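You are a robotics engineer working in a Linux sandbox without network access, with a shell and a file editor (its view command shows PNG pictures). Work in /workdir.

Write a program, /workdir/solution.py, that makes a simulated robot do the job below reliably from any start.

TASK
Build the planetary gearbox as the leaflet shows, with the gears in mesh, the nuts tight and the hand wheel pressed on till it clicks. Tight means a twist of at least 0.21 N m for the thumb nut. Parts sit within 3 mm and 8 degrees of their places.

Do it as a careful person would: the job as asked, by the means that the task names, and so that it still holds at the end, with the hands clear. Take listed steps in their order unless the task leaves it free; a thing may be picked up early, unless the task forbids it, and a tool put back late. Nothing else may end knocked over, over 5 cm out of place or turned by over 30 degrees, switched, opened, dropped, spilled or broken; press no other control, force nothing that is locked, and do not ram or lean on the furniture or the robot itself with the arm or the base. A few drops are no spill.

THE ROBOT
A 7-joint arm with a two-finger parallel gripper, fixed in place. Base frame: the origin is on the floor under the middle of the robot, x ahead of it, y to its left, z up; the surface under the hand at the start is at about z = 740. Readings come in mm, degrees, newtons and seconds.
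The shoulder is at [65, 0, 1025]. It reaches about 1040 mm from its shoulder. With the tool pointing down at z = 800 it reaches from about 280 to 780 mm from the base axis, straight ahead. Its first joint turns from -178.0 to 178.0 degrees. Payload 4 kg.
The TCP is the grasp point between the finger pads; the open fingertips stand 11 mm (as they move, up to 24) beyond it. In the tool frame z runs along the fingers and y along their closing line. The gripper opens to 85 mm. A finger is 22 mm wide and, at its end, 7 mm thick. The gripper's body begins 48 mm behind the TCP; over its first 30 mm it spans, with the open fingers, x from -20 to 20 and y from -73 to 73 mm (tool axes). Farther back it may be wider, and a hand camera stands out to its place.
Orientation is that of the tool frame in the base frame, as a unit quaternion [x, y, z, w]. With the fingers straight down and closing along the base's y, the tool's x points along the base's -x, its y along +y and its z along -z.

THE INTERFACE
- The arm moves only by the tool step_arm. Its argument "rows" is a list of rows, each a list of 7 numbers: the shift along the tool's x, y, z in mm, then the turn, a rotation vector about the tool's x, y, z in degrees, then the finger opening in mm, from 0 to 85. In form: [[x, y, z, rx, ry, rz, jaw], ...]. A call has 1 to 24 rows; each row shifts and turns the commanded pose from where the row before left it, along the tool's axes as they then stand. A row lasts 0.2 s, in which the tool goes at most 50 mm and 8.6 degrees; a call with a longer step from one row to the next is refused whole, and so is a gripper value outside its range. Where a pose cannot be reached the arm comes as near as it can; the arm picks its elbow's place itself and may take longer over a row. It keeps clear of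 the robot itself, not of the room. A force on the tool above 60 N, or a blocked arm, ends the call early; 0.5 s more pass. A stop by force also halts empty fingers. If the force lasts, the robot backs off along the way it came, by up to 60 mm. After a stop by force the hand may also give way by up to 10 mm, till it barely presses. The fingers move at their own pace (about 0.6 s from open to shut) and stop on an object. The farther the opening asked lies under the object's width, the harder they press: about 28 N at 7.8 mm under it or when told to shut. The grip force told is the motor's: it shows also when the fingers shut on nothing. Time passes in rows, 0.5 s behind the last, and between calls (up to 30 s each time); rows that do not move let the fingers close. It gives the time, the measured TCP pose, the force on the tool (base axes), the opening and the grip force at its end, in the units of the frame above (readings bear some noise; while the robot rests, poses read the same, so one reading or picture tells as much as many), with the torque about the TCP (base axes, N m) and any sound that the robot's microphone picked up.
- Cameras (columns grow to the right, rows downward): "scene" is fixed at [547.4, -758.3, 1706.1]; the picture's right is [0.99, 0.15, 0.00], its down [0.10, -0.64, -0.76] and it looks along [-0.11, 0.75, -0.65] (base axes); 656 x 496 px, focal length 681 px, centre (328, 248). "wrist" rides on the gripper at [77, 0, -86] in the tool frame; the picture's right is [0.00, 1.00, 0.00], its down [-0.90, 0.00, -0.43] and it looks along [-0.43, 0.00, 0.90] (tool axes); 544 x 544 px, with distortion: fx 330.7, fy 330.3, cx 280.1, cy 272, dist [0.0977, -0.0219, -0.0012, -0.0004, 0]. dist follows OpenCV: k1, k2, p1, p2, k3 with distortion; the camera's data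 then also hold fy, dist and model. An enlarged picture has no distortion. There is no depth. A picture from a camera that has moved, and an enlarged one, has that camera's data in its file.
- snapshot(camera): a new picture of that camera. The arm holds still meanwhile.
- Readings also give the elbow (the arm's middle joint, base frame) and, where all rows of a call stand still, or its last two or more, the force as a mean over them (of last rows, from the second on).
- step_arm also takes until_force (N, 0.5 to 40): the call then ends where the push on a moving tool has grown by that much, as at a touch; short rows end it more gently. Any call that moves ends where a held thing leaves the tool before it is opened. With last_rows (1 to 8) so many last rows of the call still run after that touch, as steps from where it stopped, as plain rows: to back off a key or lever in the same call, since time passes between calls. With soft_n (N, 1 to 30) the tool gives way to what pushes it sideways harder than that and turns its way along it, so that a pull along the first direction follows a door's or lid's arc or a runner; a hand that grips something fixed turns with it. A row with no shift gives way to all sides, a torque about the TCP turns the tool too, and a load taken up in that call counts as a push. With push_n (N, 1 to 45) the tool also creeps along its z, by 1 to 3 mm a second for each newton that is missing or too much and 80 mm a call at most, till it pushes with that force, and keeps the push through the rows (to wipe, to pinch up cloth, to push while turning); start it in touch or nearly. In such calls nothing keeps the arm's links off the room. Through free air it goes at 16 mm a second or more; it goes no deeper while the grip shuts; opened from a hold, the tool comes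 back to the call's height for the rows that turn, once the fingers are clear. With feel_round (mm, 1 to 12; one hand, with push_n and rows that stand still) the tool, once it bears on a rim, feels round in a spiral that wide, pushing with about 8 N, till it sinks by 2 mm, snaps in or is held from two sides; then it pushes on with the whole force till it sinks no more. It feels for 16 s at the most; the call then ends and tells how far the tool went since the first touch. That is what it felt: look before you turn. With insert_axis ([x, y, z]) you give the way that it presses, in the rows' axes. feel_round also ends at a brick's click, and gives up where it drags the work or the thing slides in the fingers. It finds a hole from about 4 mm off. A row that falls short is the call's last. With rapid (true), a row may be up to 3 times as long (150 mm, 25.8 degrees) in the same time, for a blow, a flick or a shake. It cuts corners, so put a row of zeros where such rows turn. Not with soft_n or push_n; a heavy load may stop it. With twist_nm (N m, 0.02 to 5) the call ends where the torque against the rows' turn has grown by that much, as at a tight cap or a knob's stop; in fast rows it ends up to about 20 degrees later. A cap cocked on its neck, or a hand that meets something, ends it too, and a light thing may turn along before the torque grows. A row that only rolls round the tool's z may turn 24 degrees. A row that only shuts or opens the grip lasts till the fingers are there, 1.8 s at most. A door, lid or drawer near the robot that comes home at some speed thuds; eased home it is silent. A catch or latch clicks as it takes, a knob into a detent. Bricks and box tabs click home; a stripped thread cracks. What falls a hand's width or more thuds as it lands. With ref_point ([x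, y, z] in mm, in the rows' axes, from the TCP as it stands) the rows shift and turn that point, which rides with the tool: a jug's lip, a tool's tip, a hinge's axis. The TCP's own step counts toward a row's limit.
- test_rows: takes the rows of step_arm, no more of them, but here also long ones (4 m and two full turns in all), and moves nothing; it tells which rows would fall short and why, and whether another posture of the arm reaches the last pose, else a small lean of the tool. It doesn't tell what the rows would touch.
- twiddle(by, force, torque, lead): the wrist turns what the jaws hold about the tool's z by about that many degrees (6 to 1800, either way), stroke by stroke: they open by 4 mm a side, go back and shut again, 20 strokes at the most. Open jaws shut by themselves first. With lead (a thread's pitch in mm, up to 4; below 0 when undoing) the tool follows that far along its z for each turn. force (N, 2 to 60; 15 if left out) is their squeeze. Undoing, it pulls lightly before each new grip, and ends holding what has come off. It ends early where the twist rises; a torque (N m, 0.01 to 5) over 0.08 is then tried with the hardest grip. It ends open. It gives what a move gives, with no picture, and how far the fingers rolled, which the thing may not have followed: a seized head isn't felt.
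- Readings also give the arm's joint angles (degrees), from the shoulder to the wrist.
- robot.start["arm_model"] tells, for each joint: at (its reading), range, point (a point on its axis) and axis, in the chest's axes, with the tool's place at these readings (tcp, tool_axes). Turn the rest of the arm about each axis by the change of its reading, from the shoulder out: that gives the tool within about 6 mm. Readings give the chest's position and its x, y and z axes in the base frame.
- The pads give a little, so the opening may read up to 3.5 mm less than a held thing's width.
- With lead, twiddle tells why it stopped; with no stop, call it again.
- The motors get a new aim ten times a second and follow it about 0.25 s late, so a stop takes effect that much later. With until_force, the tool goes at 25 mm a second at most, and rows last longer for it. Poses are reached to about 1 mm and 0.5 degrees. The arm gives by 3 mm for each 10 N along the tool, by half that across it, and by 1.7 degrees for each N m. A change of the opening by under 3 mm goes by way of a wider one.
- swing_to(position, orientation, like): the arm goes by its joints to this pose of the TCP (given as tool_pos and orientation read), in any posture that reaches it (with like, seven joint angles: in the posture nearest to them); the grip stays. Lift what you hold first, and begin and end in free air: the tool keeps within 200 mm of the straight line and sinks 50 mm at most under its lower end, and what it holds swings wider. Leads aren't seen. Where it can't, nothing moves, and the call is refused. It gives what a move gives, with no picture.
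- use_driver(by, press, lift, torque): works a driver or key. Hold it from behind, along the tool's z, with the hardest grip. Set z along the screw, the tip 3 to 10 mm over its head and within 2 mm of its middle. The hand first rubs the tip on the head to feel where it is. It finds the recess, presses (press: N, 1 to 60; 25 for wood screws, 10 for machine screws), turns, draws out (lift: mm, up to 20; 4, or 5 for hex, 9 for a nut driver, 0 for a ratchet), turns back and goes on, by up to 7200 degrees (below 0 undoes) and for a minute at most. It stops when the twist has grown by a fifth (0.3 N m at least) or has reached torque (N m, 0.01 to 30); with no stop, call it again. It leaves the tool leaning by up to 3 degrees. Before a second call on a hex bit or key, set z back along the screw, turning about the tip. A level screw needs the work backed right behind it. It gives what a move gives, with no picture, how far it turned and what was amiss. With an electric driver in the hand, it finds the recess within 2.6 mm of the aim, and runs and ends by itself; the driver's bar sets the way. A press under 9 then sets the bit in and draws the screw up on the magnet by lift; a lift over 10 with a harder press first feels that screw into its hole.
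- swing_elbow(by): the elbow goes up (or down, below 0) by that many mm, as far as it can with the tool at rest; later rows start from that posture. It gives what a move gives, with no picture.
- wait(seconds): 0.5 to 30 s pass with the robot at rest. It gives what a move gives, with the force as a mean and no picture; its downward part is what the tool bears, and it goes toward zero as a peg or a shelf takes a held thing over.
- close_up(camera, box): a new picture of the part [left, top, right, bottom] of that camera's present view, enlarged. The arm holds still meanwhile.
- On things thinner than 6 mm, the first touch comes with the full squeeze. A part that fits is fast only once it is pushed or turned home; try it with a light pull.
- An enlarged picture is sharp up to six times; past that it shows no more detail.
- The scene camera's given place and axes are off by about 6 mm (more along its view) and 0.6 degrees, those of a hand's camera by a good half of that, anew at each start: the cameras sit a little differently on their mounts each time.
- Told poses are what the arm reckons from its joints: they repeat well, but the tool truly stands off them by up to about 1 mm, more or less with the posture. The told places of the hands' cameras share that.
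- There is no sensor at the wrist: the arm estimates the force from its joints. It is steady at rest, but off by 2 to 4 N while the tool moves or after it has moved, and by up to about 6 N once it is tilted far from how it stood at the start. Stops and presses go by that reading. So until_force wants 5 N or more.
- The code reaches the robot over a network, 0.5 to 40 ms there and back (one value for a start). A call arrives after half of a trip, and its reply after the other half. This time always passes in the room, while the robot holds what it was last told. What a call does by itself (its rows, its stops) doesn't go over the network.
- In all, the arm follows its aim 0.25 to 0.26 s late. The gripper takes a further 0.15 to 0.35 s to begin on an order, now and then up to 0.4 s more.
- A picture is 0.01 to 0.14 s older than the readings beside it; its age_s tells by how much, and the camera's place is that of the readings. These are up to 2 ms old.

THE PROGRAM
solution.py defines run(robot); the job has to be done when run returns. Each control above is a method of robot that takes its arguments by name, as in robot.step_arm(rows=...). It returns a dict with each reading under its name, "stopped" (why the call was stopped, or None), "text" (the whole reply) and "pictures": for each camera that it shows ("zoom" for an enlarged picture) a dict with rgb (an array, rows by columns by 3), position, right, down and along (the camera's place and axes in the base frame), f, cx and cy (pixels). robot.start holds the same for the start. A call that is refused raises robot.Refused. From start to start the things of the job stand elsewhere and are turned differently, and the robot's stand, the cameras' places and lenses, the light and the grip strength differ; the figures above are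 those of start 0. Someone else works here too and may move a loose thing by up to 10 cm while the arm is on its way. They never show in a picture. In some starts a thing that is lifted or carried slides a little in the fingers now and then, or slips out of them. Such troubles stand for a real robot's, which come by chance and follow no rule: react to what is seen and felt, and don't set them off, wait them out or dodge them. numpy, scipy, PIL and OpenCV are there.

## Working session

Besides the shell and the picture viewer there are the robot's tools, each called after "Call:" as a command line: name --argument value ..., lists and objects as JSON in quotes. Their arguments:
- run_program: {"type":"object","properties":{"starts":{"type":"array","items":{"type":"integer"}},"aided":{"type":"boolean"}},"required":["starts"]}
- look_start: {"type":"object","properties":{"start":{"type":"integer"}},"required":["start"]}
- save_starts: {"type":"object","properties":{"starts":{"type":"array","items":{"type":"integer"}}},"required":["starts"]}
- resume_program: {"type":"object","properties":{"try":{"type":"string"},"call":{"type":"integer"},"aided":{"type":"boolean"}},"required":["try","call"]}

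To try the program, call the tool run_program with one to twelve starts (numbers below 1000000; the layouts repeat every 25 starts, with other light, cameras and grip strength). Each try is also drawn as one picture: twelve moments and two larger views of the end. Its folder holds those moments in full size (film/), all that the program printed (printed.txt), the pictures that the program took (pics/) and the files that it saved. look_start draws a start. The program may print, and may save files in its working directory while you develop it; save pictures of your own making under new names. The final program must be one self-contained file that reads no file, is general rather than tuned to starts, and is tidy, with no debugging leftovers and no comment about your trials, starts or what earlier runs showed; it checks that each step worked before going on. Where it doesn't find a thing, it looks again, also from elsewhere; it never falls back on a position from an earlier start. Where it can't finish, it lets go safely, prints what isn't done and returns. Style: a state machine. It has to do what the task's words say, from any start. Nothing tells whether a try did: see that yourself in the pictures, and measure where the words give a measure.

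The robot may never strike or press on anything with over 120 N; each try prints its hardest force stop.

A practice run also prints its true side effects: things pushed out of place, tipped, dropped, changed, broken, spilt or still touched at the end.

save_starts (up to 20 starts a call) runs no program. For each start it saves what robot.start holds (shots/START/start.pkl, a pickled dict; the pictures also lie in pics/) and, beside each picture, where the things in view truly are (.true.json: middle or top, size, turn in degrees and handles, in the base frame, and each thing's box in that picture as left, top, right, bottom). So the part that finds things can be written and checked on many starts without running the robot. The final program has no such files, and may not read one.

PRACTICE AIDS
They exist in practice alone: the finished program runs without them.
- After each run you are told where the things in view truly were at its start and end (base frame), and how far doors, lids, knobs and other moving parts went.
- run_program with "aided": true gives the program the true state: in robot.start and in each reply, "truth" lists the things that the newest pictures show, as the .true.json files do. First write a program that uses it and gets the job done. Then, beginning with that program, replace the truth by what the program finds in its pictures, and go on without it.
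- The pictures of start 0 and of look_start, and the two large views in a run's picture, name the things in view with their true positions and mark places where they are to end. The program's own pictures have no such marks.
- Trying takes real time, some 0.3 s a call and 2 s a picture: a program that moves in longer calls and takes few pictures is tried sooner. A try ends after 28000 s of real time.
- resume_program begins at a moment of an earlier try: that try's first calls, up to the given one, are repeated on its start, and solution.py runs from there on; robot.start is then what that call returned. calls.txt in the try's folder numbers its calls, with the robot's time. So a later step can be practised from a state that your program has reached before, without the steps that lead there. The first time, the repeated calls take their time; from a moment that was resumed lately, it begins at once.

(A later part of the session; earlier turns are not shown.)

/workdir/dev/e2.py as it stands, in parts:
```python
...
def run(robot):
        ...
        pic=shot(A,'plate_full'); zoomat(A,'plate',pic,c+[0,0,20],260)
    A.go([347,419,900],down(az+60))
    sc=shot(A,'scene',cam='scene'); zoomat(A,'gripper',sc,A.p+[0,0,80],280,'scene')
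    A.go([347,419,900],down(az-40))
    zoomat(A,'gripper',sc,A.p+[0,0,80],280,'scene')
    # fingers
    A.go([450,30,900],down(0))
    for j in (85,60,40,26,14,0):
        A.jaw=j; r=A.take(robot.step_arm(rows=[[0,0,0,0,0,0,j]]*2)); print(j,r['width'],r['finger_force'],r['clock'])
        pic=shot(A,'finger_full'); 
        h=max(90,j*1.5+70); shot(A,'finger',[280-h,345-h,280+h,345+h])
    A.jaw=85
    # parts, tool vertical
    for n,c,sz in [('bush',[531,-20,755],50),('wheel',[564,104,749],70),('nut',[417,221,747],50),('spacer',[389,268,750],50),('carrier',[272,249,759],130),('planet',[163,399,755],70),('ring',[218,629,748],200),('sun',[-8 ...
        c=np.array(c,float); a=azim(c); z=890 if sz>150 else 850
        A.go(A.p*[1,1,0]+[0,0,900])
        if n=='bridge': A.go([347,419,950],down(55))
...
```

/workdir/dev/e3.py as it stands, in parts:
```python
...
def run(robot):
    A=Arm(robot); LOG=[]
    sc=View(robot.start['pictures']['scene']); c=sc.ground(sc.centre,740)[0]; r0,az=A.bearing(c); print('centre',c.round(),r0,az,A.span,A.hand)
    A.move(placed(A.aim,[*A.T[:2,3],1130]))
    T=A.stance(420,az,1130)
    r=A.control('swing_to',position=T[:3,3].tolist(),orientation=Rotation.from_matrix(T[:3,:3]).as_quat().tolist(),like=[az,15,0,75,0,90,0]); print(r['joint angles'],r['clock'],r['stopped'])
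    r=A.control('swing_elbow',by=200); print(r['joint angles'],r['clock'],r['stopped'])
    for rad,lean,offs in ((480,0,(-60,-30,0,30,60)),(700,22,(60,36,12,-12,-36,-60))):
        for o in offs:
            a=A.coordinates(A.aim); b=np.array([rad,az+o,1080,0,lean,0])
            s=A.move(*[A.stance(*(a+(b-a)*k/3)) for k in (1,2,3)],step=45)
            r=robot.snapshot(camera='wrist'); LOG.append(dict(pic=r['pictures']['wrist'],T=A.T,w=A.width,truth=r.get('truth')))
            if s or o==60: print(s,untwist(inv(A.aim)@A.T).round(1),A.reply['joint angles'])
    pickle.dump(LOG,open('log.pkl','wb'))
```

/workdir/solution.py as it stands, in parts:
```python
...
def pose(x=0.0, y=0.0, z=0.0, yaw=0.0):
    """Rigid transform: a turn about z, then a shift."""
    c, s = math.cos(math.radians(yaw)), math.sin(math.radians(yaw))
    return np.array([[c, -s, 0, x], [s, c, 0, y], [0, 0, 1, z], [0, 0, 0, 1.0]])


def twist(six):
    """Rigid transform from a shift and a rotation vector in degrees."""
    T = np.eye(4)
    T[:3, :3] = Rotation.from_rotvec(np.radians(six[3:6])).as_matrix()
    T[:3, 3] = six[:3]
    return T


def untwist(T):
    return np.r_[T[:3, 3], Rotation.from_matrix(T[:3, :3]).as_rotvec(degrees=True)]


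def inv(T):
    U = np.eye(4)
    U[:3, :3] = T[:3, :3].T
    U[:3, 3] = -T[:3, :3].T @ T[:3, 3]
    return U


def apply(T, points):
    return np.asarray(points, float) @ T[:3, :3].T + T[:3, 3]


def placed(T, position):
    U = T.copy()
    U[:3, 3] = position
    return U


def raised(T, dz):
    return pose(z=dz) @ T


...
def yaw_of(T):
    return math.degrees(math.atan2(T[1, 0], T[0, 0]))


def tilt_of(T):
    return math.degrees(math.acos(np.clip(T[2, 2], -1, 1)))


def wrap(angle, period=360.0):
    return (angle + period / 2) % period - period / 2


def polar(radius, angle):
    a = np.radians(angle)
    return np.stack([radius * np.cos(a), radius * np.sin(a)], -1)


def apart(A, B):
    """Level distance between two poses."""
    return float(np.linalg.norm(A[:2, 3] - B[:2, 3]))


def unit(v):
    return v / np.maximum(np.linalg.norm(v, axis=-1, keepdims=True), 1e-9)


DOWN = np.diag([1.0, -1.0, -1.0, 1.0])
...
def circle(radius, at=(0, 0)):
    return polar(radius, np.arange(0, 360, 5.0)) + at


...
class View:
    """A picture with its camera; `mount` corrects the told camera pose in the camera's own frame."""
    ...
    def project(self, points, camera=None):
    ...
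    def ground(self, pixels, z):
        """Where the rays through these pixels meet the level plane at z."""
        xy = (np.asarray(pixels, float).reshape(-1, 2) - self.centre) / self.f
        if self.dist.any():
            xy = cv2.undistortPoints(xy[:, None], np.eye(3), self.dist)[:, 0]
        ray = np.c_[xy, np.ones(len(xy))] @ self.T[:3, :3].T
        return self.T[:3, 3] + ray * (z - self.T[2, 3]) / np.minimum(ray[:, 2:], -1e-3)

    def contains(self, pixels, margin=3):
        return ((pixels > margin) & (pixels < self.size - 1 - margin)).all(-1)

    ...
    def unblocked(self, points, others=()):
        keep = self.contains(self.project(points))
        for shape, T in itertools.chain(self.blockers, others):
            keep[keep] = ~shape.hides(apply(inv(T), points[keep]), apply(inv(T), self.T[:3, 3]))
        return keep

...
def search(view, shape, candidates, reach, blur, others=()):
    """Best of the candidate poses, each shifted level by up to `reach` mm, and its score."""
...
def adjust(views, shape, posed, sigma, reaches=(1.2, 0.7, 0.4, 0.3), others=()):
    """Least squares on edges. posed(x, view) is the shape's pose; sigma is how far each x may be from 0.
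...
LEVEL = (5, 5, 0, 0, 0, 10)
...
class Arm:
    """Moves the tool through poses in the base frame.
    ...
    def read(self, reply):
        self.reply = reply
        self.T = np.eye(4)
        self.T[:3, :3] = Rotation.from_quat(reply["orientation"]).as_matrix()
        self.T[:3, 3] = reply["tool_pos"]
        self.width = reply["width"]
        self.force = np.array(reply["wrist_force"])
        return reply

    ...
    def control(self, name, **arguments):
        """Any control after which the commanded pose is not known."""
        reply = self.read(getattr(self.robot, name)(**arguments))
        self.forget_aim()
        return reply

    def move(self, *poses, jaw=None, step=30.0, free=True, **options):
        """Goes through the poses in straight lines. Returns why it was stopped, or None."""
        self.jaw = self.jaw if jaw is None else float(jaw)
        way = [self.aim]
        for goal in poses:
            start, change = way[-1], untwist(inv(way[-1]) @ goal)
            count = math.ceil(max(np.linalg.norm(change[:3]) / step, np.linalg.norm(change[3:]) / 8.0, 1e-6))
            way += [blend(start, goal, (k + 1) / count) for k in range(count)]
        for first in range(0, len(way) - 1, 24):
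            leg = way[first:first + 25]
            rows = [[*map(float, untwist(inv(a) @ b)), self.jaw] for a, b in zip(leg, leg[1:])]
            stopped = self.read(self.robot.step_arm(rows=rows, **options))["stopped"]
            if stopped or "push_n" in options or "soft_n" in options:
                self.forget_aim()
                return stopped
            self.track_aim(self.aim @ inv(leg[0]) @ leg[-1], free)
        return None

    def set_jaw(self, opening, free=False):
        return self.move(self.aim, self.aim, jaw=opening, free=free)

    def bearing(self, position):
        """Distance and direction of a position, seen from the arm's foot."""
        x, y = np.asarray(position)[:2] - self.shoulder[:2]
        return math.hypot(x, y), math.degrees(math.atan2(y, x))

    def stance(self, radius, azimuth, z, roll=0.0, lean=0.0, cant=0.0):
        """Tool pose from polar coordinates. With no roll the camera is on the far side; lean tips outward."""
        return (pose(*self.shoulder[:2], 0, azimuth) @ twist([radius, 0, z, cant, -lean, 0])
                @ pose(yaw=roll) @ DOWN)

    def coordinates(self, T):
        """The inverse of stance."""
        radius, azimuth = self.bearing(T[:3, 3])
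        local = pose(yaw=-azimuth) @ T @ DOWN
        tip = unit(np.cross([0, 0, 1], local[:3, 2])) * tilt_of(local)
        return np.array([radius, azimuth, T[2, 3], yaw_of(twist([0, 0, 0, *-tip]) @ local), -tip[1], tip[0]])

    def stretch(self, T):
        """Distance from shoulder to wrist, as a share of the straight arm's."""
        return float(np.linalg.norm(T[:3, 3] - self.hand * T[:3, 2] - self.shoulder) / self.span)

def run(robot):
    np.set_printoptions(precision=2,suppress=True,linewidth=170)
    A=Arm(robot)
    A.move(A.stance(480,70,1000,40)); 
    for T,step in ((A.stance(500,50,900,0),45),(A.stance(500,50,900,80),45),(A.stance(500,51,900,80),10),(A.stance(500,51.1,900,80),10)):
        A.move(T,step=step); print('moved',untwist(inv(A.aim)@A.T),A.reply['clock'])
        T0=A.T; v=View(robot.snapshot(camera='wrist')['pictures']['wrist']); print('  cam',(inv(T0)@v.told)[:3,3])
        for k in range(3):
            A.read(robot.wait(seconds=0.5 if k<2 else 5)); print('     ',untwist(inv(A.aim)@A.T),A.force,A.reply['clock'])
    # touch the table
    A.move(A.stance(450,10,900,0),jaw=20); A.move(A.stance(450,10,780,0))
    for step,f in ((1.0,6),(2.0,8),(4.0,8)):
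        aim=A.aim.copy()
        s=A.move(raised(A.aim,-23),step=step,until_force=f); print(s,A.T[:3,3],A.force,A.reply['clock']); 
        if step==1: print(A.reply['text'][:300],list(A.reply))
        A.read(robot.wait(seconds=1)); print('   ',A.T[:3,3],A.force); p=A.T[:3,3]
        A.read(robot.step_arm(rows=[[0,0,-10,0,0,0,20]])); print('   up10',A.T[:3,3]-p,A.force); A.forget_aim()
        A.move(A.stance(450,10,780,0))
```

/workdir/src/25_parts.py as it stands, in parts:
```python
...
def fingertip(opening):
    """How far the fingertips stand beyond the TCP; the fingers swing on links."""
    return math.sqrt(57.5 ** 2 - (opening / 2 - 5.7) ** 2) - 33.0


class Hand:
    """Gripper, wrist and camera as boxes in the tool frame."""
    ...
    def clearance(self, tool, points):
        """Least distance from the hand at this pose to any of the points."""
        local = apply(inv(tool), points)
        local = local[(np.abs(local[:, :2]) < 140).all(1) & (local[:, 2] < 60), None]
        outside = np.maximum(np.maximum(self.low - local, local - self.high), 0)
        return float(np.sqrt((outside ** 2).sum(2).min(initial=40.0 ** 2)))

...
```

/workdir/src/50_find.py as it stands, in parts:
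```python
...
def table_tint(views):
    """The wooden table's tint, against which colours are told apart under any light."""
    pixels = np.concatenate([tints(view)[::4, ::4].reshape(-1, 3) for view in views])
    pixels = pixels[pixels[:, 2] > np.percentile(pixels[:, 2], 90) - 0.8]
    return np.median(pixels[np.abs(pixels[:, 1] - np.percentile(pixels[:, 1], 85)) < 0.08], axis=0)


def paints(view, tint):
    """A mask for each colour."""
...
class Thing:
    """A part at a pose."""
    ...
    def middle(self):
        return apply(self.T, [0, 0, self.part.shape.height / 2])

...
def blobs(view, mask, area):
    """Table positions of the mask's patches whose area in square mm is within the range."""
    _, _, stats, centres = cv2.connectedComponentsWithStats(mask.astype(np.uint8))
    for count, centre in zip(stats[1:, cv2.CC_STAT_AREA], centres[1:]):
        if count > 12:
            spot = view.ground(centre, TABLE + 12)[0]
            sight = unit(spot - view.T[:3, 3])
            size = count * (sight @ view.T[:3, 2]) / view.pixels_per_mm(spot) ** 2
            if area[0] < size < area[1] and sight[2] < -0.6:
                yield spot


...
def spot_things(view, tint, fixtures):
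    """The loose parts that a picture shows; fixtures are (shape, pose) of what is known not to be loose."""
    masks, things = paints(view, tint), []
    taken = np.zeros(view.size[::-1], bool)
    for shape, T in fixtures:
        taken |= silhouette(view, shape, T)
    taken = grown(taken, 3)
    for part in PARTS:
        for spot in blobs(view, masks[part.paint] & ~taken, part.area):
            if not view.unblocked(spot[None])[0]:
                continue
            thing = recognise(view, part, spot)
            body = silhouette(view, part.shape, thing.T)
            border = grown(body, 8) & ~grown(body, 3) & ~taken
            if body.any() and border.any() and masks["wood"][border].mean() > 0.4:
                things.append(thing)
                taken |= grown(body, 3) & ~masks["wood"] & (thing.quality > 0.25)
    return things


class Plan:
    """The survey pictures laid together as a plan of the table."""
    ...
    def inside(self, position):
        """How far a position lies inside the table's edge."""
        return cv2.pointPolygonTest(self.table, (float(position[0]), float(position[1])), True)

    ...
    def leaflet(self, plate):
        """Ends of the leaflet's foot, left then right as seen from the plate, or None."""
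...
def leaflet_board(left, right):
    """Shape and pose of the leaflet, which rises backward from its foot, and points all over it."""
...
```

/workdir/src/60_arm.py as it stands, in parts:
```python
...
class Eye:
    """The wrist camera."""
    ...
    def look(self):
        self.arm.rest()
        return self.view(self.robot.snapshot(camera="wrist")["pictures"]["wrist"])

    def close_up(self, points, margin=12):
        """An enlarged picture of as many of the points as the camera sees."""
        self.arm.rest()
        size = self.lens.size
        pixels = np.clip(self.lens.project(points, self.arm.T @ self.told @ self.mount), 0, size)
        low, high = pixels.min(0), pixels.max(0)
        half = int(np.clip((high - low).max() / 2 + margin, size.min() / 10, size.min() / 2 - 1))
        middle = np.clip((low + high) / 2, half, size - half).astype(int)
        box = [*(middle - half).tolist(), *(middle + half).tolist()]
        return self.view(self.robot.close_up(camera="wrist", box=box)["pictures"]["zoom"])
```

View /workdir/tmp/a.png

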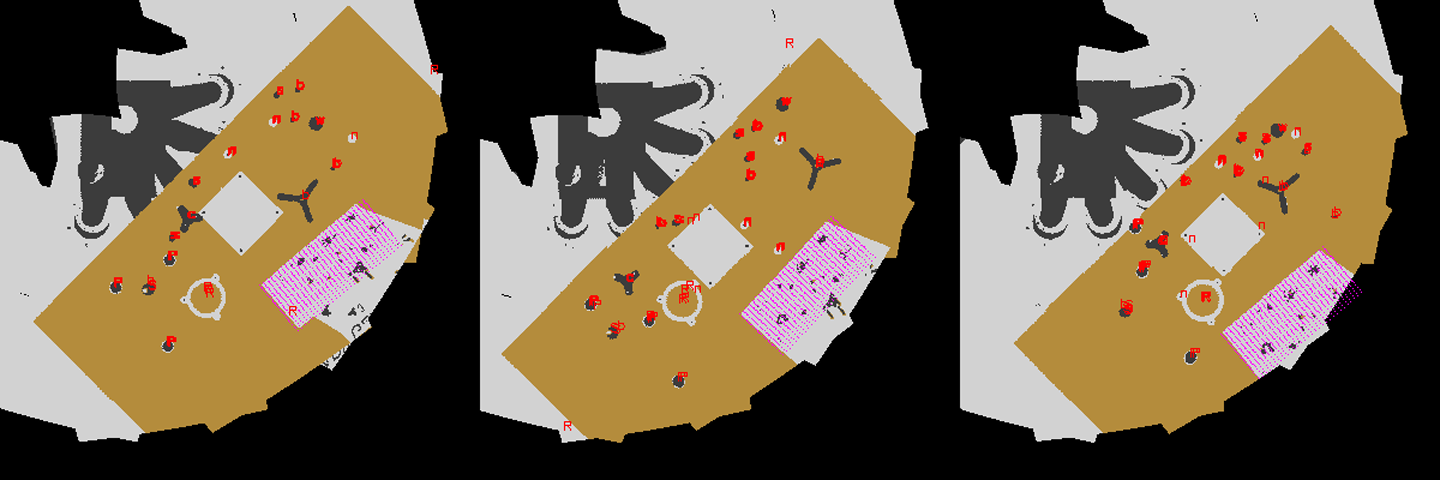

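```bash
cd /workdir; python3 - <<'EOF'
s=open('src/50_find.py').read()
s=s.replace('''    _, _, stats, centres = cv2.connectedComponentsWithStats(mask.astype(np.uint8))
    for count, centre in zip(stats[1:, cv2.CC_STAT_AREA], centres[1:]):
        if count > 12:
''','''    _, _, stats, centres = cv2.connectedComponentsWithStats(mask.astype(np.uint8))
    for (left, top, width, height, count), centre in zip(stats[1:], centres[1:]):
        if count > 12 and view.contains(np.array([[left, top], [left + width - 1, top + height - 1]]), 0).all():
''')
s=s.replace('''            if not view.unblocked(spot[None])[0]:
                continue''','''            if not view.unblocked(np.c_[circle(part.shape.radius, spot[:2]), np.full(72, spot[2])]).all():
                continue''')
open('src/50_find.py','w').write(s)
EOF
cat > src/70_bench.py <<'EOF'

# ---------------------------------------------------------------- the work place


class Step:
    """One part to fit: its seat in the plate's frame, and the top of what it slips over."""

    def __init__(self, part, radius, angle, z, entry):
        self.part, self.angle, self.entry = part, angle, entry
        self.seat = pose(yaw=angle) @ pose(radius, 0, z)
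        self.fitted = None
        self.setbacks = 0


def leaflet_steps():
    return [Step(CARRIER, 0, 0, CARRIER_SEAT, 34),
            *(Step(BUSH, PIN_CIRCLE, angle, GEAR_SEAT, 50) for angle in PINS),
            Step(RING, 0, 60, GEAR_SEAT, STUD_TOP),
            *(Step(PLANET, PIN_CIRCLE, angle, GEAR_SEAT, 51) for angle in PINS),
            Step(SUN, 0, 15, GEAR_SEAT, 37),
            *(Step(SPACER, STUD_CIRCLE, angle, 37, STUD_TOP) for angle in STUDS),
            Step(BRIDGE, 0, 60, 57, STUD_TOP),
            *(Step(NUT, STUD_CIRCLE, angle, 66, STUD_TOP) for angle in STUDS),
            Step(WHEEL, 0, 0, 77, 88)]


class Bench:
    """What is known of the table and the things on it."""

    def __init__(self, plan, tint, plate):
        self.plan, self.tint, self.plate = plan, tint, plate
        self.loose, self.fitted = [], []
        self.boards, self.board_points = [], np.zeros((0, 3))
        foot = plan.leaflet(plate)
        if foot is not None:
            *board, self.board_points = leaflet_board(*foot)
            self.boards = [tuple(board)]

    def built(self, but=None):
        """(shape, pose) of the parts already on the plate."""
        return [(thing.part.shape, thing.T) for thing in self.fitted if thing is not but]

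    def obstacles(self, but=None):
        things = [thing.points() for thing in self.loose + self.fitted if thing is not but]
        return np.concatenate([self.board_points, apply(self.plate, PLATE.skin), *things])

    def update(self, view):
        """Brings the list of loose things in line with a picture; returns those that it shows."""
        fixtures = [(PLATE, self.plate), *self.built(), *self.boards]
        seen = [thing for thing in spot_things(view, self.tint, fixtures) if self.plan.inside(thing.middle()) > 0]
        masks = paints(view, self.tint)

        def gone(old):
            if any(old.part is new.part and apart(old.T, new.T) < 15 + old.part.shape.radius for new in seen):
                return True
            points = old.points()
            if not view.unblocked(points, self.boards).all() or unit(view.T[:3, 3] - old.middle())[2] < 0.6:
                return False
            column, row = np.round(view.project(points)).astype(int).T
            return masks[old.part.paint][row, column].mean() < 0.08

        self.loose = [old for old in self.loose if not gone(old)] + seen
        return seen


class Pilot:
    """Chooses poses and ways for the hand that it can reach and that keep it clear of things."""

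    CRUISE = TABLE + 103.0
    STRETCH = 0.984
    ROLL = 135.0

    def __init__(self, arm, eye, bench):
        self.arm, self.eye, self.bench = arm, eye, bench

    def above(self, T, load=None):
        """The pose raised until hand and load pass over everything but the leaflet."""
        lowest = Hand(0).lowest(T) if load is None else min(Hand(0).lowest(T), apply(T, load.points())[:, 2].min())
        return raised(T, max(0.0, self.CRUISE - lowest))

    def reachable(self, T):
        return 0.37 < self.arm.stretch(T) < self.STRETCH and abs(self.arm.coordinates(T)[3]) <= self.ROLL + 1

    def way(self, goal, load=None):
        """Poses that lead up, across and down to the goal, bent round the leaflet where need be."""
        arm, hand, board = self.arm, Hand(85), self.bench.board_points
        start, end = arm.coordinates(self.above(arm.aim, load)), arm.coordinates(self.above(goal, load))
        change = end - start
        count = math.ceil(max(np.abs(change) / [40, 4, 40, 7, 7, 7]) + 0.01)
        best = (-1.0, [])
        for inward, upward in ((0, 0), (60, 0), (120, 0), (200, 0), (120, 120), (120, 240)):
            way = []
            for share in np.linspace(0, 1, count + 1):
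                bend = min(1.0, 4 * share, 4 * (1 - share))
                way.append(arm.stance(*(start + share * change + bend * np.array([-inward, 0, upward, 0, 0, 0]))))
            room = min([self.room(hand, T, board, load) for T in way[1:-1]], default=40.0)
            if room > best[0]:
                best = (room, way)
            if room > 15:
                break
        return best[1] + [goal]

    @staticmethod
    def room(hand, T, points, load):
        room = hand.clearance(T, points)
        if load is not None and len(points):
            distance = np.linalg.norm(points - apply(T, load.middle()), axis=1).min()
            room = min(room, max(0.0, distance - load.part.shape.radius))
        return room

    def travel(self, goal, load=None, jaw=None):
        return self.arm.move(*self.way(goal, load), jaw=jaw, step=45.0 if load is None else 28.0)

    def lookout(self, spot, distance=225.0, avoid=None):
        """A pose from which the camera has the spot in free view, if possible another than `avoid`."""
        radius, azimuth = self.arm.bearing(spot)
        sighted = apply(self.eye.told, distance * unit(np.array([0, -0.25, 1])))
        options = []
        for roll, lean in itertools.product((0, -45, 45, -90, 90, -130, 130), range(-10, 60, 5)):
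            T = self.arm.stance(radius, azimuth, 0, roll, lean)
            T = self.above(placed(T, spot - T[:3, :3] @ sighted))
            cost = abs(lean) + abs(roll) / 10 + 3 * max(0, 30 - Hand(85).clearance(T, self.bench.board_points))
            cost += 1000 * (not self.reachable(T)) * self.arm.stretch(T)
            options.append((cost + 30 * (avoid is not None and apart(T, avoid) < 35), T))
        return min(options, key=lambda option: option[0])[1]

    @staticmethod
    def grip_pose(pinch, width, lean):
        """Tool pose for a pinch, tipped about its closing line, with no corner of a pad below the pinch."""
        depth, angle = 9.0, math.radians(abs(lean))
        pivot = twist([0, 0, depth * math.cos(angle) + 11 * math.sin(angle), 0, -lean, 0])
        return pinch @ pivot @ pose(z=fingertip(width) - depth) @ DOWN

    def grip(self, thing):
        """Tool pose in the part's frame and opening to take a loose thing with, or None."""
        part, points, options = thing.part, self.bench.obstacles(but=thing), []
        points = points[np.linalg.norm(points[:, :2] - thing.T[:2, 3], axis=1) < 260]
        for lean in range(0, 57, 4):
            for pinch, sign, spare in itertools.product(part.pinches, (1, -1) if lean else (1,), (16, 8)):
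                grip = self.grip_pose(pinch, part.width, sign * lean)
                T, hand = thing.T @ grip, Hand(part.width + spare)
                if self.reachable(T) and self.reachable(raised(T, 104)) and hand.lowest(T) > TABLE + 0.5:
                    room = min(hand.clearance(raised(T, dz), points) for dz in (0, 25))
                    if room > 2 and hand.clearance(T, thing.points()) > 1:
                        roll, _, cant = self.arm.coordinates(T)[3:]
                        cost = 2 * lean + 25 * (lean > 0) + abs(roll) / 15 + abs(cant) / 4 - spare / 4
                        options.append((cost + 2 * max(0, 12 - room), grip, part.width + spare))
            if options and min(option[0] for option in options) < 2 * lean + 25:
                break
        return min(options, key=lambda option: option[0])[1:] if options else None

    def fitting_turn(self, step, load):
        """Which of the part's like turns to fit it in, in degrees from its seat, or None."""
        hand, points, options = Hand(load.part.width + 9), self.bench.obstacles(), []
        for turn in range(0, 360, load.part.shape.period or 10):
            T = self.bench.plate @ step.seat @ pose(yaw=turn) @ inv(load.T)
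            room = hand.clearance(T, points)
            if room > 0.5 and self.reachable(T) and self.reachable(self.above(T, load)):
                aside = apart(T @ pose(70), self.bench.plate)
                options.append((10 * max(0, 6 - room) + aside / 10 + (self.arm.coordinates(T)[3] / 40) ** 2, turn))
        return min(options)[1] if options else None

    def free_place(self, load):
        """An upright pose on a free bit of table within easy reach to set the load down at, or None."""
        bench, arm, size = self.bench, self.arm, load.part.shape.radius
        points, hand, options = bench.obstacles(), Hand(load.part.width + 16), []
        now = arm.aim @ load.T
        for radius, azimuth in itertools.product(range(400, 681, 20), arm.bearing(now[:3, 3])[1] + np.arange(-70, 71, 2.5)):
            spot = pose(*(arm.shoulder[:2] + polar(radius, azimuth)), TABLE)
            room = min(np.linalg.norm(points[::3, :2] - spot[:2, 3], axis=1).min(), bench.plan.inside(spot[:2, 3]) - 10,
                       np.abs(apply(inv(bench.plate), spot[:3, 3])[:2]).max() - 100,
                       *(apart(spot, thing.T) - thing.part.shape.radius for thing in bench.loose)) - size
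            if room > 15:
                options.append((apart(spot, now) + 10 * max(0, 50 - room), spot))
        for _, spot in sorted(options, key=lambda option: option[0])[:40]:
            turns = []
            for turn in range(0, 360, 10):
                T = spot @ pose(yaw=turn) @ inv(load.T)
                if (self.reachable(T) and self.reachable(self.above(T, load)) and hand.clearance(T, points) > 8
                        and hand.lowest(T) > TABLE - 1):
                    turns.append((np.abs(arm.coordinates(T) - arm.coordinates(arm.aim))[3:].sum(), turn))
            if turns:
                return spot @ pose(yaw=min(turns)[1])
        return None

EOF
cat > src/80_job.py <<'EOF'

# ---------------------------------------------------------------- the job


class Job:
    """The state machine. Each state is a method that returns the next one."""

    def __init__(self, robot):
        self.robot = robot
        self.arm = Arm(robot)
        self.eye = Eye(robot, self.arm)
        scene = View(robot.start["pictures"]["scene"])
        self.middle = scene.ground(scene.centre, TABLE)[0]
        self.steps = leaflet_steps()
        self.bench = self.pilot = self.step = self.thing = self.load = self.target = None
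        self.surveys = self.misses = 0

    def run(self):
        state = self.survey
        while state is not None:
            state = state()

    def setback(self, why, then):
        """Counts a failed attempt at the present step and goes on, or gives up after too many."""
        print(f"{self.step.part.name}: {why}")
        self.step.setbacks += 1
        return then if self.step.setbacks < 8 else self.finish

    def home(self):
        """Puts the arm high over the table with the elbow up and the wrist unwound."""
        arm = self.arm
        radius, azimuth, z, *turn = arm.coordinates(arm.aim)
        arm.move(raised(arm.aim, max(0, TABLE + 130 - z)), arm.stance(min(radius, 520), azimuth, max(z, TABLE + 160), *turn),
                 arm.stance(min(radius, 520), azimuth, TABLE + 390, *turn), step=45)
        azimuth = arm.bearing(self.middle)[1]
        T = arm.stance(440, azimuth, TABLE + 390)
        arm.control("swing_to", position=T[:3, 3].tolist(), like=[azimuth, 15, 0, 75, 0, 90, 0],
                    orientation=Rotation.from_matrix(T[:3, :3]).as_quat().tolist())

    def survey(self):
        """Looks over the whole table, from other places each time."""
        arm, views = self.arm, []
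        self.home()
        azimuth = arm.bearing(self.middle)[1] + (0, 11, -11)[self.surveys % 3]
        near = (480, 400, 560)[self.surveys % 3]
        self.surveys += 1
        for radius, lean, offsets in ((near, 8, (-45, -15, 15, 45)), (720, 25, (48, 24, 0, -24, -48))):
            for offset in offsets:
                arm.move(arm.stance(radius, azimuth + offset, TABLE + 340, lean=lean), jaw=85, step=45)
                views.append(self.eye.look())
        arm.move(arm.stance(520, azimuth - 40, TABLE + 300), step=45)
        if self.bench is None:
            tint = table_tint(views)
            plan = Plan(views, tint, self.middle)
            if plan.plate() is None:
                print("base plate not found")
                return self.survey if self.surveys < 3 else self.finish
            self.bench = Bench(plan, tint, plan.plate())
            self.pilot = Pilot(arm, self.eye, self.bench)
            if not self.calibrate():
                print("base plate not recognised")
                self.bench = None
                return self.survey if self.surveys < 3 else self.finish
        self.bench.loose = []
        for view in views:
            view.T = view.told @ self.eye.mount
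            self.bench.update(view)
        return self.choose

    def calibrate(self):
        """Measures the plate and how the camera sits on the hand, from pictures all round the plate."""
        bench, views = self.bench, []
        radius, azimuth = self.arm.bearing(bench.plate[:3, 3])
        for roll, back, height in ((-110, 15, 150), (-55, 70, 175), (0, 15, 135), (55, 70, 175), (110, 15, 150)):
            self.pilot.travel(self.arm.stance(radius, azimuth, TABLE + height, roll) @ pose(-back))
            views.append(self.eye.close_up(apply(bench.plate, PLATE.skin)))
        best = (0.0, None, None)
        for quarter in range(0, 360, 90):
            turns = [bench.plate @ pose(yaw=quarter + yaw) for yaw in np.arange(-4, 4.1, 1)]
            rough, _ = search(views[2], PLATE, turns, 15, 1.0)
            x, quality = adjust(views, PLATE, lambda x, view: view.T @ inv(view.told @ twist(x)) @ rough @ pose(*x[6:]),
                                (4, 4, 4, 0.5, 0.5, 0.5, 5, 5, 0, 2), reaches=(4, 3, 2, 1.2, 0.7, 0.4, 0.4))
            best = max(best, (quality, twist(x), rough @ pose(*x[6:])), key=lambda fit: fit[0])
        if best[0] > 0.5:
            _, self.eye.mount, bench.plate = best
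        return best[0] > 0.5

    def choose(self):
        """Takes up the next step and the handiest part for it."""
        self.step = next((step for step in self.steps if step.fitted is None), None)
        if self.step is None:
            return self.finish
        things = [thing for thing in self.bench.loose if thing.part is self.step.part]
        if not things:
            return self.setback("none in sight", self.survey)
        self.thing = min(things, key=lambda thing: self.arm.bearing(thing.middle())[0] - 400 * min(thing.quality, 0.5))
        _, _, swivel, _, forearm, wrist, _ = self.arm.reply["joint angles"]
        if abs(swivel) > 85 or abs(forearm) > 100 or wrist < 0:
            self.home()
        return self.locate

    def measure(self, thing, reach):
        """Fits a loose thing in a close-up; says whether it is there."""
        shape = thing.part.shape
        view = self.eye.close_up(thing.points())
        turns = np.arange(-6, 6.1, 1.5) if shape.period else [0]
        T, _ = search(view, shape, [thing.T @ pose(yaw=yaw) for yaw in turns], reach, 0.4)
        T, quality = refine([view], shape, T, reaches=(0.8, 0.5, 0.3))
        if quality > 0.5:
            thing.T, thing.quality = T, quality
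        return quality > 0.5

    def locate(self):
        """Looks at the chosen part from nearby; it may have been moved since it was seen."""
        old = self.thing
        self.pilot.travel(self.pilot.lookout(old.middle(), 200 + old.part.shape.radius * 0.8), jaw=85)
        seen = [thing for thing in self.bench.update(self.eye.look()) if thing.part is old.part]
        self.thing = min(seen, key=lambda thing: apart(thing.T, old.T), default=old)
        if apart(self.thing.T, old.T) > 40:
            self.thing = old
        if self.thing not in self.bench.loose:
            return self.setback("no longer where it was", self.choose)
        if not self.measure(self.thing, 4):
            self.bench.loose.remove(self.thing)
            return self.setback("not recognised from nearby", self.choose)
        return self.grasp

    def grasp(self):
        arm, thing, part = self.arm, self.thing, self.thing.part
        plan = self.pilot.grip(thing)
        if plan is None:
            self.bench.loose.remove(thing)
            return self.setback("no way to take it", self.choose)
        grip, opening = plan
        gap = thing.points()[:, 2].max() + 14 - Hand(opening).lowest(thing.T @ grip)
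        self.pilot.travel(raised(thing.T @ grip, gap), jaw=opening)
        if not self.measure(thing, 3):
            return self.setback("not under the hand", self.locate)
        goal = thing.T @ grip
        arm.move(raised(goal, gap - 8))
        if arm.move(goal, step=5, until_force=8) and arm.T[2, 3] > goal[2, 3] + 2:
            return self.setback("fingers met something", self.locate)
        arm.set_jaw(max(0, part.width - 10))
        if not -4.5 < arm.width - part.width < 2:
            arm.set_jaw(opening)
            return self.setback("not between the fingers", self.locate)
        self.bench.loose.remove(thing)
        self.load = Thing(part, inv(grip))
        self.misses = 0
        arm.move(raised(arm.aim, 12), step=6)
        return self.set_down if tilt_of(goal @ DOWN) > 2 else self.carry

    def holding(self):
        return self.arm.width > self.load.part.width - 6

    def look_at_load(self):
        """Measures how the load sits in the fingers; says whether it could."""
        shape = self.load.part.shape
        view = self.eye.close_up(apply(self.arm.T, self.load.points()), margin=18)
        T, _ = search(view, shape, [view.tool @ self.load.T], 3, 0.3)
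        T, quality = refine([view], shape, T, (2, 2, 0.6, 0.7, 0.7, 3 if shape.period else 0), reaches=(1.0, 0.7, 0.5, 0.3, 0.25))
        if quality > 0.45:
            self.load.T = inv(view.tool) @ T
        return quality > 0.45

    def let_go(self):
        self.arm.set_jaw(self.load.part.width + 9)
        self.load = None
        self.arm.move(raised(self.arm.aim, 30), step=10)

    def set_down(self):
        """Stands the load on the table, to take it again from straight above."""
        arm, load = self.arm, self.load
        place = self.pilot.free_place(load)
        if place is None:
            print("no free place on the table")
            return self.finish
        self.pilot.travel(raised(place, 12) @ inv(load.T), load)
        if not self.holding():
            return self.lost
        self.look_at_load()
        arm.move(raised(place, 5) @ inv(load.T))
        arm.move(raised(arm.aim, -10), step=1.5, until_force=6, free=False)
        self.let_go()
        self.thing = Thing(load.part, place)
        self.bench.loose.append(self.thing)
        return self.locate

    def lost(self):
        self.load = None
        return self.setback("slipped from the fingers", self.survey)

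    def carry(self):
        """Brings the load over its seat."""
        turn = self.pilot.fitting_turn(self.step, self.load)
        if turn is None:
            return self.setback("no room for the hand at its seat", self.set_down)
        self.target = self.bench.plate @ self.step.seat @ pose(yaw=turn)
        self.pilot.travel(self.pilot.above(self.target @ inv(self.load.T), self.load), self.load)
        return self.aim if self.holding() else self.lost

    def refit(self, view, thing, others, sigma, turns=(0,), reach=2.0):
        """Measures a part on the plate anew; says whether it could."""
        shape, others = thing.part.shape, [(PLATE, self.bench.plate), *self.bench.built(but=thing), *others]
        T, _ = search(view, shape, [thing.T @ pose(yaw=yaw) for yaw in turns], reach, 0.4, others)
        T, quality = refine([view], shape, T, sigma, reaches=(0.8, 0.5, 0.3), others=others)
        if quality > 0.4:
            thing.T = T
        return quality > 0.4

    def find_seat(self):
        """The present step's seat as the camera sees it from here."""
        bench, step = self.bench, self.step
        view = self.eye.close_up(apply(bench.plate, PLATE.skin))
        held = [(self.load.part.shape, view.tool @ self.load.T)]
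        plate, quality = refine([view], PLATE, bench.plate, (1, 1, 0.7, 0, 0, 0.2), others=bench.built() + held)
        if quality > 0.4:
            for thing in bench.fitted:
                thing.T = plate @ inv(bench.plate) @ thing.T
            bench.plate = plate
        if step.part not in (BUSH, PLANET, SUN, WHEEL):
            return bench.plate @ step.seat
        carrier = bench.fitted[0]
        view = self.eye.close_up(carrier.points(), margin=30)
        if step.part is WHEEL:
            return bench.plate @ step.seat
        self.refit(view, carrier, held, (0.4, 0.4, 0, 0, 0, 3), np.arange(-12, 12.1, 1), 0.4)
        turn = wrap(yaw_of(inv(bench.plate) @ carrier.T), 120)
        if step.part is SUN:
            return bench.plate @ step.seat @ pose(yaw=4 * turn)
        frame = pose(*carrier.T[:2, 3], bench.plate[2, 3], yaw_of(bench.plate) + turn)
        return frame @ step.seat @ pose(yaw=-3 * turn)

    def aim(self):
        """Sees load and seat from the same place, so that the arm's own errors drop out."""
        if not self.look_at_load():
            return self.setback("not recognised in the fingers", self.set_down)
        seat, period = self.find_seat(), self.step.part.shape.period
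        turn = yaw_of(inv(seat) @ self.target)
        self.target = seat @ pose(yaw=round(turn / period) * period if period else turn)
        return self.insert

    def height(self):
        """How far the load stands above its seat."""
        return float((self.arm.T @ self.load.T)[2, 3] - self.target[2, 3])

    def insert(self):
        arm, step = self.arm, self.step
        goal, depth = self.target @ inv(self.load.T), step.entry - step.seat[2, 3]
        arm.move(raised(goal, max(self.height(), depth + 12)), raised(goal, depth + 10), step=15)
        arm.move(raised(goal, -2.5), step=2.5, until_force=9, free=False)
        if not self.holding():
            return self.lost
        if step.part is NUT:
            return self.screw
        if step.part is WHEEL:
            return self.press
        if self.height() > 1.5:
            height = self.height()
            arm.move(raised(arm.aim, depth + 10 - height), step=5, free=False)
            return self.setback(f"stuck {height:.1f} mm above its seat", self.carry)
        self.let_go()
        return self.check

    def screw(self):
        return self.finish

    def press(self):
        return self.finish

    def check(self):
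        """Looks whether the part sits on its seat."""
        thing = Thing(self.step.part, self.target)
        self.arm.move(self.pilot.above(self.arm.aim))
        self.arm.move(self.arm.aim @ pose(-20), jaw=85)
        view = self.eye.close_up(thing.points())
        if not self.refit(view, thing, [], (1, 1, 2, 0, 0, 3 if thing.part.shape.period else 0)):
            print("not seen on its seat")
        self.step.fitted = thing
        self.bench.fitted.append(thing)
        return self.choose

    def finish(self):
        left = [step.part.name for step in self.steps if step.fitted is None]
        print("not done: " + ", ".join(left) if left else "the gearbox is built")


def run(robot):
    Job(robot).run()
EOF
cat > dev/hooks.py <<'EOF'

# ================= DEV HOOKS (not in the final program)
import pickle, time, sys, builtins
np.set_printoptions(precision=2,suppress=True,linewidth=200)
_LOG=open('dev.log','w'); _N=[0]; _J=[None]; _V=[0]; _T0=time.time()
def L(*a): builtins.print(f'[{_N[0]}]',*a,file=_LOG,flush=True)
def print(*a): builtins.print(f'[{_N[0]}]',*a); L('PRINT',*a)
class _R:
    def __init__(s,r): s.r=r; s.start=r.start; s.Refused=r.Refused
    def __getattr__(s,n):
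        f=getattr(s.r,n)
        def g(**k):
            _N[0]+=1
            try: r=f(**k)
            except s.Refused as e: L('REFUSED',n,e); raise
            if n in('snapshot','close_up'):
                s.truth=r.get('truth')
            elif n not in('wait','test_rows'):
                o={a:b for a,b in k.items() if a not in('rows','position','orientation','like')}
                known=('clock','tool_pos','orientation','wrist_force','torque','width','finger_force','joint angles','elbow','chest','joints allow')
                extra=[l for l in r['text'].split('\n') if not l.startswith(known)]
                ex=' | '.join(extra).replace("the force on the tool changed by as much as was asked; the commanded pose now lies on the row's line, as far along as the tool got",'TOUCH')
                L(' ',n if n!='step_arm' else f"mv{len(k['rows'])}",o or '',f"t={r['clock']}",r['tool_pos'],'F',r['wrist_force'],'M',r['torque'],'w',r['width'],r['finger_force'],'q',[round(x) for x in r['joint angles']],ex)
            elif n=='wait':
                extra=[l for l in r['text'].split('\n') if not l.startswith(('clock','tool_pos','orientation','wrist_force','torque','width','finger_force','joint angles','elbow','chest','joints allow'))]
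                if extra: L('  wait',extra)
            return r
        return g
_view=Eye.view
def _v(self,pic):
    v=_view(self,pic); v.n=_N[0]
    meta={k:x for k,x in pic.items() if k!='rgb'}
    pickle.dump(dict(meta=meta,png=cv2.imencode('.png',v.rgb)[1],mount=self.mount,tool=v.tool,w=self.arm.width,truth=getattr(self.robot,'truth',None)),open(f'v{v.n:04d}.pkl','wb'))
    return v
Eye.view=_v
_refine=refine
def refine(views,shape,T,sigma=LEVEL,**o):
    U,q=_refine(views,shape,T,sigma,**o); v=views[0]; fn=sys._getframe(1).f_code.co_name
    if not v.dist.any() and hasattr(v,'n'):
        name=next((p.name for p in PARTS if p.shape is shape),'plate')
        L('   fit',fn,name,f'q={q:.2f}',U[:3,3],f'yaw {yaw_of(U):.2f} tilt {tilt_of(U):.2f}','d',untwist(inv(T)@U))
        with open('fits.pkl','ab') as f: pickle.dump((v.n,fn,name,T,U,q),f)
    return U,q
def _dump(job):
    ids={id(p):('P',i) for i,p in enumerate(PARTS)}; ids[id(job.robot)]=('R',0)
    ids.update({id(c):('C',c.__name__) for c in globals().values() if isinstance(c,type) and c.__module__==Job.__module__})
    def flat(o,memo):
        if id(o) in ids: return ('@',)+ids[id(o)]
        if isinstance(o,(list,tuple)): return type(o)(flat(x,memo) for x in o)
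        if isinstance(o,Shape): return ('@','B',0)
        if id(type(o)) in ids:
            if id(o) not in memo:
                memo[id(o)]=d={'@cls':type(o).__name__}; d.update({k:flat(x,memo) for k,x in vars(o).items()})
                if isinstance(o,View): d.update(rgb=None,_slopes=None,_fields={})
                if isinstance(o,Arm): d.update(reply=None)
            return memo[id(o)]
        return o
    return flat(job,{})
def _load(d,robot):
    memo={}
    def up(o):
        if isinstance(o,tuple) and len(o)==3 and isinstance(o[0],str) and o[0]=='@':
            return PARTS[o[2]] if o[1]=='P' else robot if o[1]=='R' else None
        if isinstance(o,(list,tuple)): return type(o)(up(x) for x in o)
        if isinstance(o,dict) and '@cls' in o:
            if id(o) not in memo:
                memo[id(o)]=x=object.__new__(globals()[o['@cls']]); vars(x).update({k:up(y) for k,y in o.items() if k!='@cls'})
            return memo[id(o)]
        return o
    job=up(d)
    if job.bench and job.bench.boards:
        sh,B,_=leaflet_board(*job.bench.plan.leaflet(job.bench.plate)); job.bench.boards=[(sh,B)]
    return job
STOP=lambda job,state: False
RESUME=None
def run(robot):
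    import zlib
    robot=_R(robot)
    if RESUME:
        n,name,d=pickle.loads(zlib.decompress(RESUME)); job=_load(d,robot); job.arm.read(robot.r.wait(seconds=0.5)); _N[0]=n+1; state=getattr(job,name)
        for k,x in vars(Job.__new__(Job)).items(): vars(job).setdefault(k,x)
    else:
        job=Job(robot); state=job.survey
    _J[0]=job
    while state is not None:
        st=job.step
        L('STATE',state.__name__,(job.steps.index(st),st.part.name) if st else '',f'real {time.time()-_T0:.0f}')
        if state.__name__ in('choose','grasp','carry','insert','screw','press','lost','set_down'):
            open(f's{_N[0]:04d}_{state.__name__}.z','wb').write(zlib.compress(pickle.dumps((_N[0],state.__name__,_dump(job)))))
        if state.__name__=='insert': L('   load',untwist(job.load.T@pose(yaw=-yaw_of(DOWN@job.load.T))@DOWN),'target',untwist(inv(job.bench.plate@st.seat)@job.target))
        if STOP(job,state): break
        prev=state; state=job.advance(state) if hasattr(job,'advance') else state()
        if prev.__name__=='survey' and job.bench: L('   mount',untwist(job.eye.mount),'plate',untwist(job.bench.plate),[(t.part.name,*np.round(t.T[:2,3]).astype(int).tolist(),round(t.quality,2)) for t in job.bench.loose])
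        if prev.__name__=='check' and st.fitted: L('   seated',untwist(inv(job.bench.plate@st.seat)@st.fitted.T))
EOF
cat > build.sh <<'EOF'
#!/bin/bash
# build.sh final | build.sh [resume.z] [extra.py...]
cd /workdir
if [ "$1" = final ]; then cat src/*.py > solution.py; exit; fi
cat src/*.py dev/hooks.py > solution.py
for a in "$@"; do
 case $a in *.z) python3 -c "print('RESUME=%r'%open('$a','rb').read())" >> solution.py;; *) cat $a >> solution.py;; esac
done
python3 -m py_compile solution.py
EOF
chmod +x build.sh; ./build.sh
```

```text
(no output)
```

Call:
run_program --starts '[0]' --aided true

```text
start 0: the program ran to its end; ended at 636 s after 447 calls; force stops 0; side effects: gb nut is still touched; picture: runs/009_start0/film.png
truly, at the start (base frame, mm): planet carrier middle [272.0, 249.0, 759.0], turned 28.0 degrees; ring gear middle [218.0, 629.0, 748.0], turned 100.0 degrees; sun gear middle [-80.0, 690.0, 773.0], turned 26.0 degrees; bearing bridge middle [625.0, 336.0, 744.0], turned 137.0 degrees; planet gear middle [102.0, 446.0, 755.0], turned -49.0 degrees; planet bush middle [531.0, -20.0, 755.0], turned -143.0 degrees; spacer middle [389.0, 268.0, 750.0], turned 162.0 degrees; planet gear middle [163.0, 399.0, 755.0], turned 108.0 degrees; planet bush middle [593.0, 170.0, 755.0], turned 98.0 degrees; spacer middle [230.0, 344.0, 750.0], turned 84.0 degrees; planet gear middle [110.0, 783.0, 755.0], turned -163.0 degrees; planet bush middle [653.0, -55.0, 755.0], turned -126.0 degrees; spacer middle [511.0, 399.0, 750.0], turned 176.0 degrees; thumb nut middle [368.0, 167.0, 747.0], turned -41.0 degrees; thumb nut middle [714.0, 125.0, 747.0], turned 35.0 degrees; thumb nut middle [417.0, 221.0, 747.0], turned -63.0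 degrees
truly, at the end (base frame, mm): planet carrier middle [337.0, 420.0, 771.0], turned 75.0 degrees; ring gear middle [355.0, 415.0, 770.0], turned 75.0 degrees; sun gear middle [346.0, 418.0, 795.0], turned -2.0 degrees; bearing bridge middle [341.0, 435.0, 802.0], turned -165.0 degrees; planet gear middle [311.0, 427.0, 776.0], turned -135.0 degrees; planet bush middle [372.0, 443.0, 776.0], turned -65.0 degrees; spacer middle [418.0, 398.0, 788.0], turned -107.0 degrees; planet gear middle [372.0, 443.0, 776.0], turned 106.0 degrees; planet bush middle [311.0, 427.0, 776.0], turned 99.0 degrees; planet gear middle [355.0, 383.0, 776.0], turned -165.0 degrees; planet bush middle [355.0, 383.0, 776.0], turned -35.0 degrees; spacer middle [294.0, 365.0, 788.0], turned -120.0 degrees; thumb nut middle [327.0, 489.0, 821.0], turned -136.0 degrees; thumb nut middle [714.0, 125.0, 747.0], turned 35.0 degrees; thumb nut middle [417.0, 221.0, 747.0], turned -63.0 degrees; hand wheel middle [564.0, 104.0, 749.0], turned -24.0 degrees
[90] planet bush: stuck 32.2 mm above its seat
[324] spacer: not recognised in the fingers
[395] spacer: stuck 43.6 mm above its seat
[447] not done: thumb nut, thumb nut, thumb nut, hand wheel
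```

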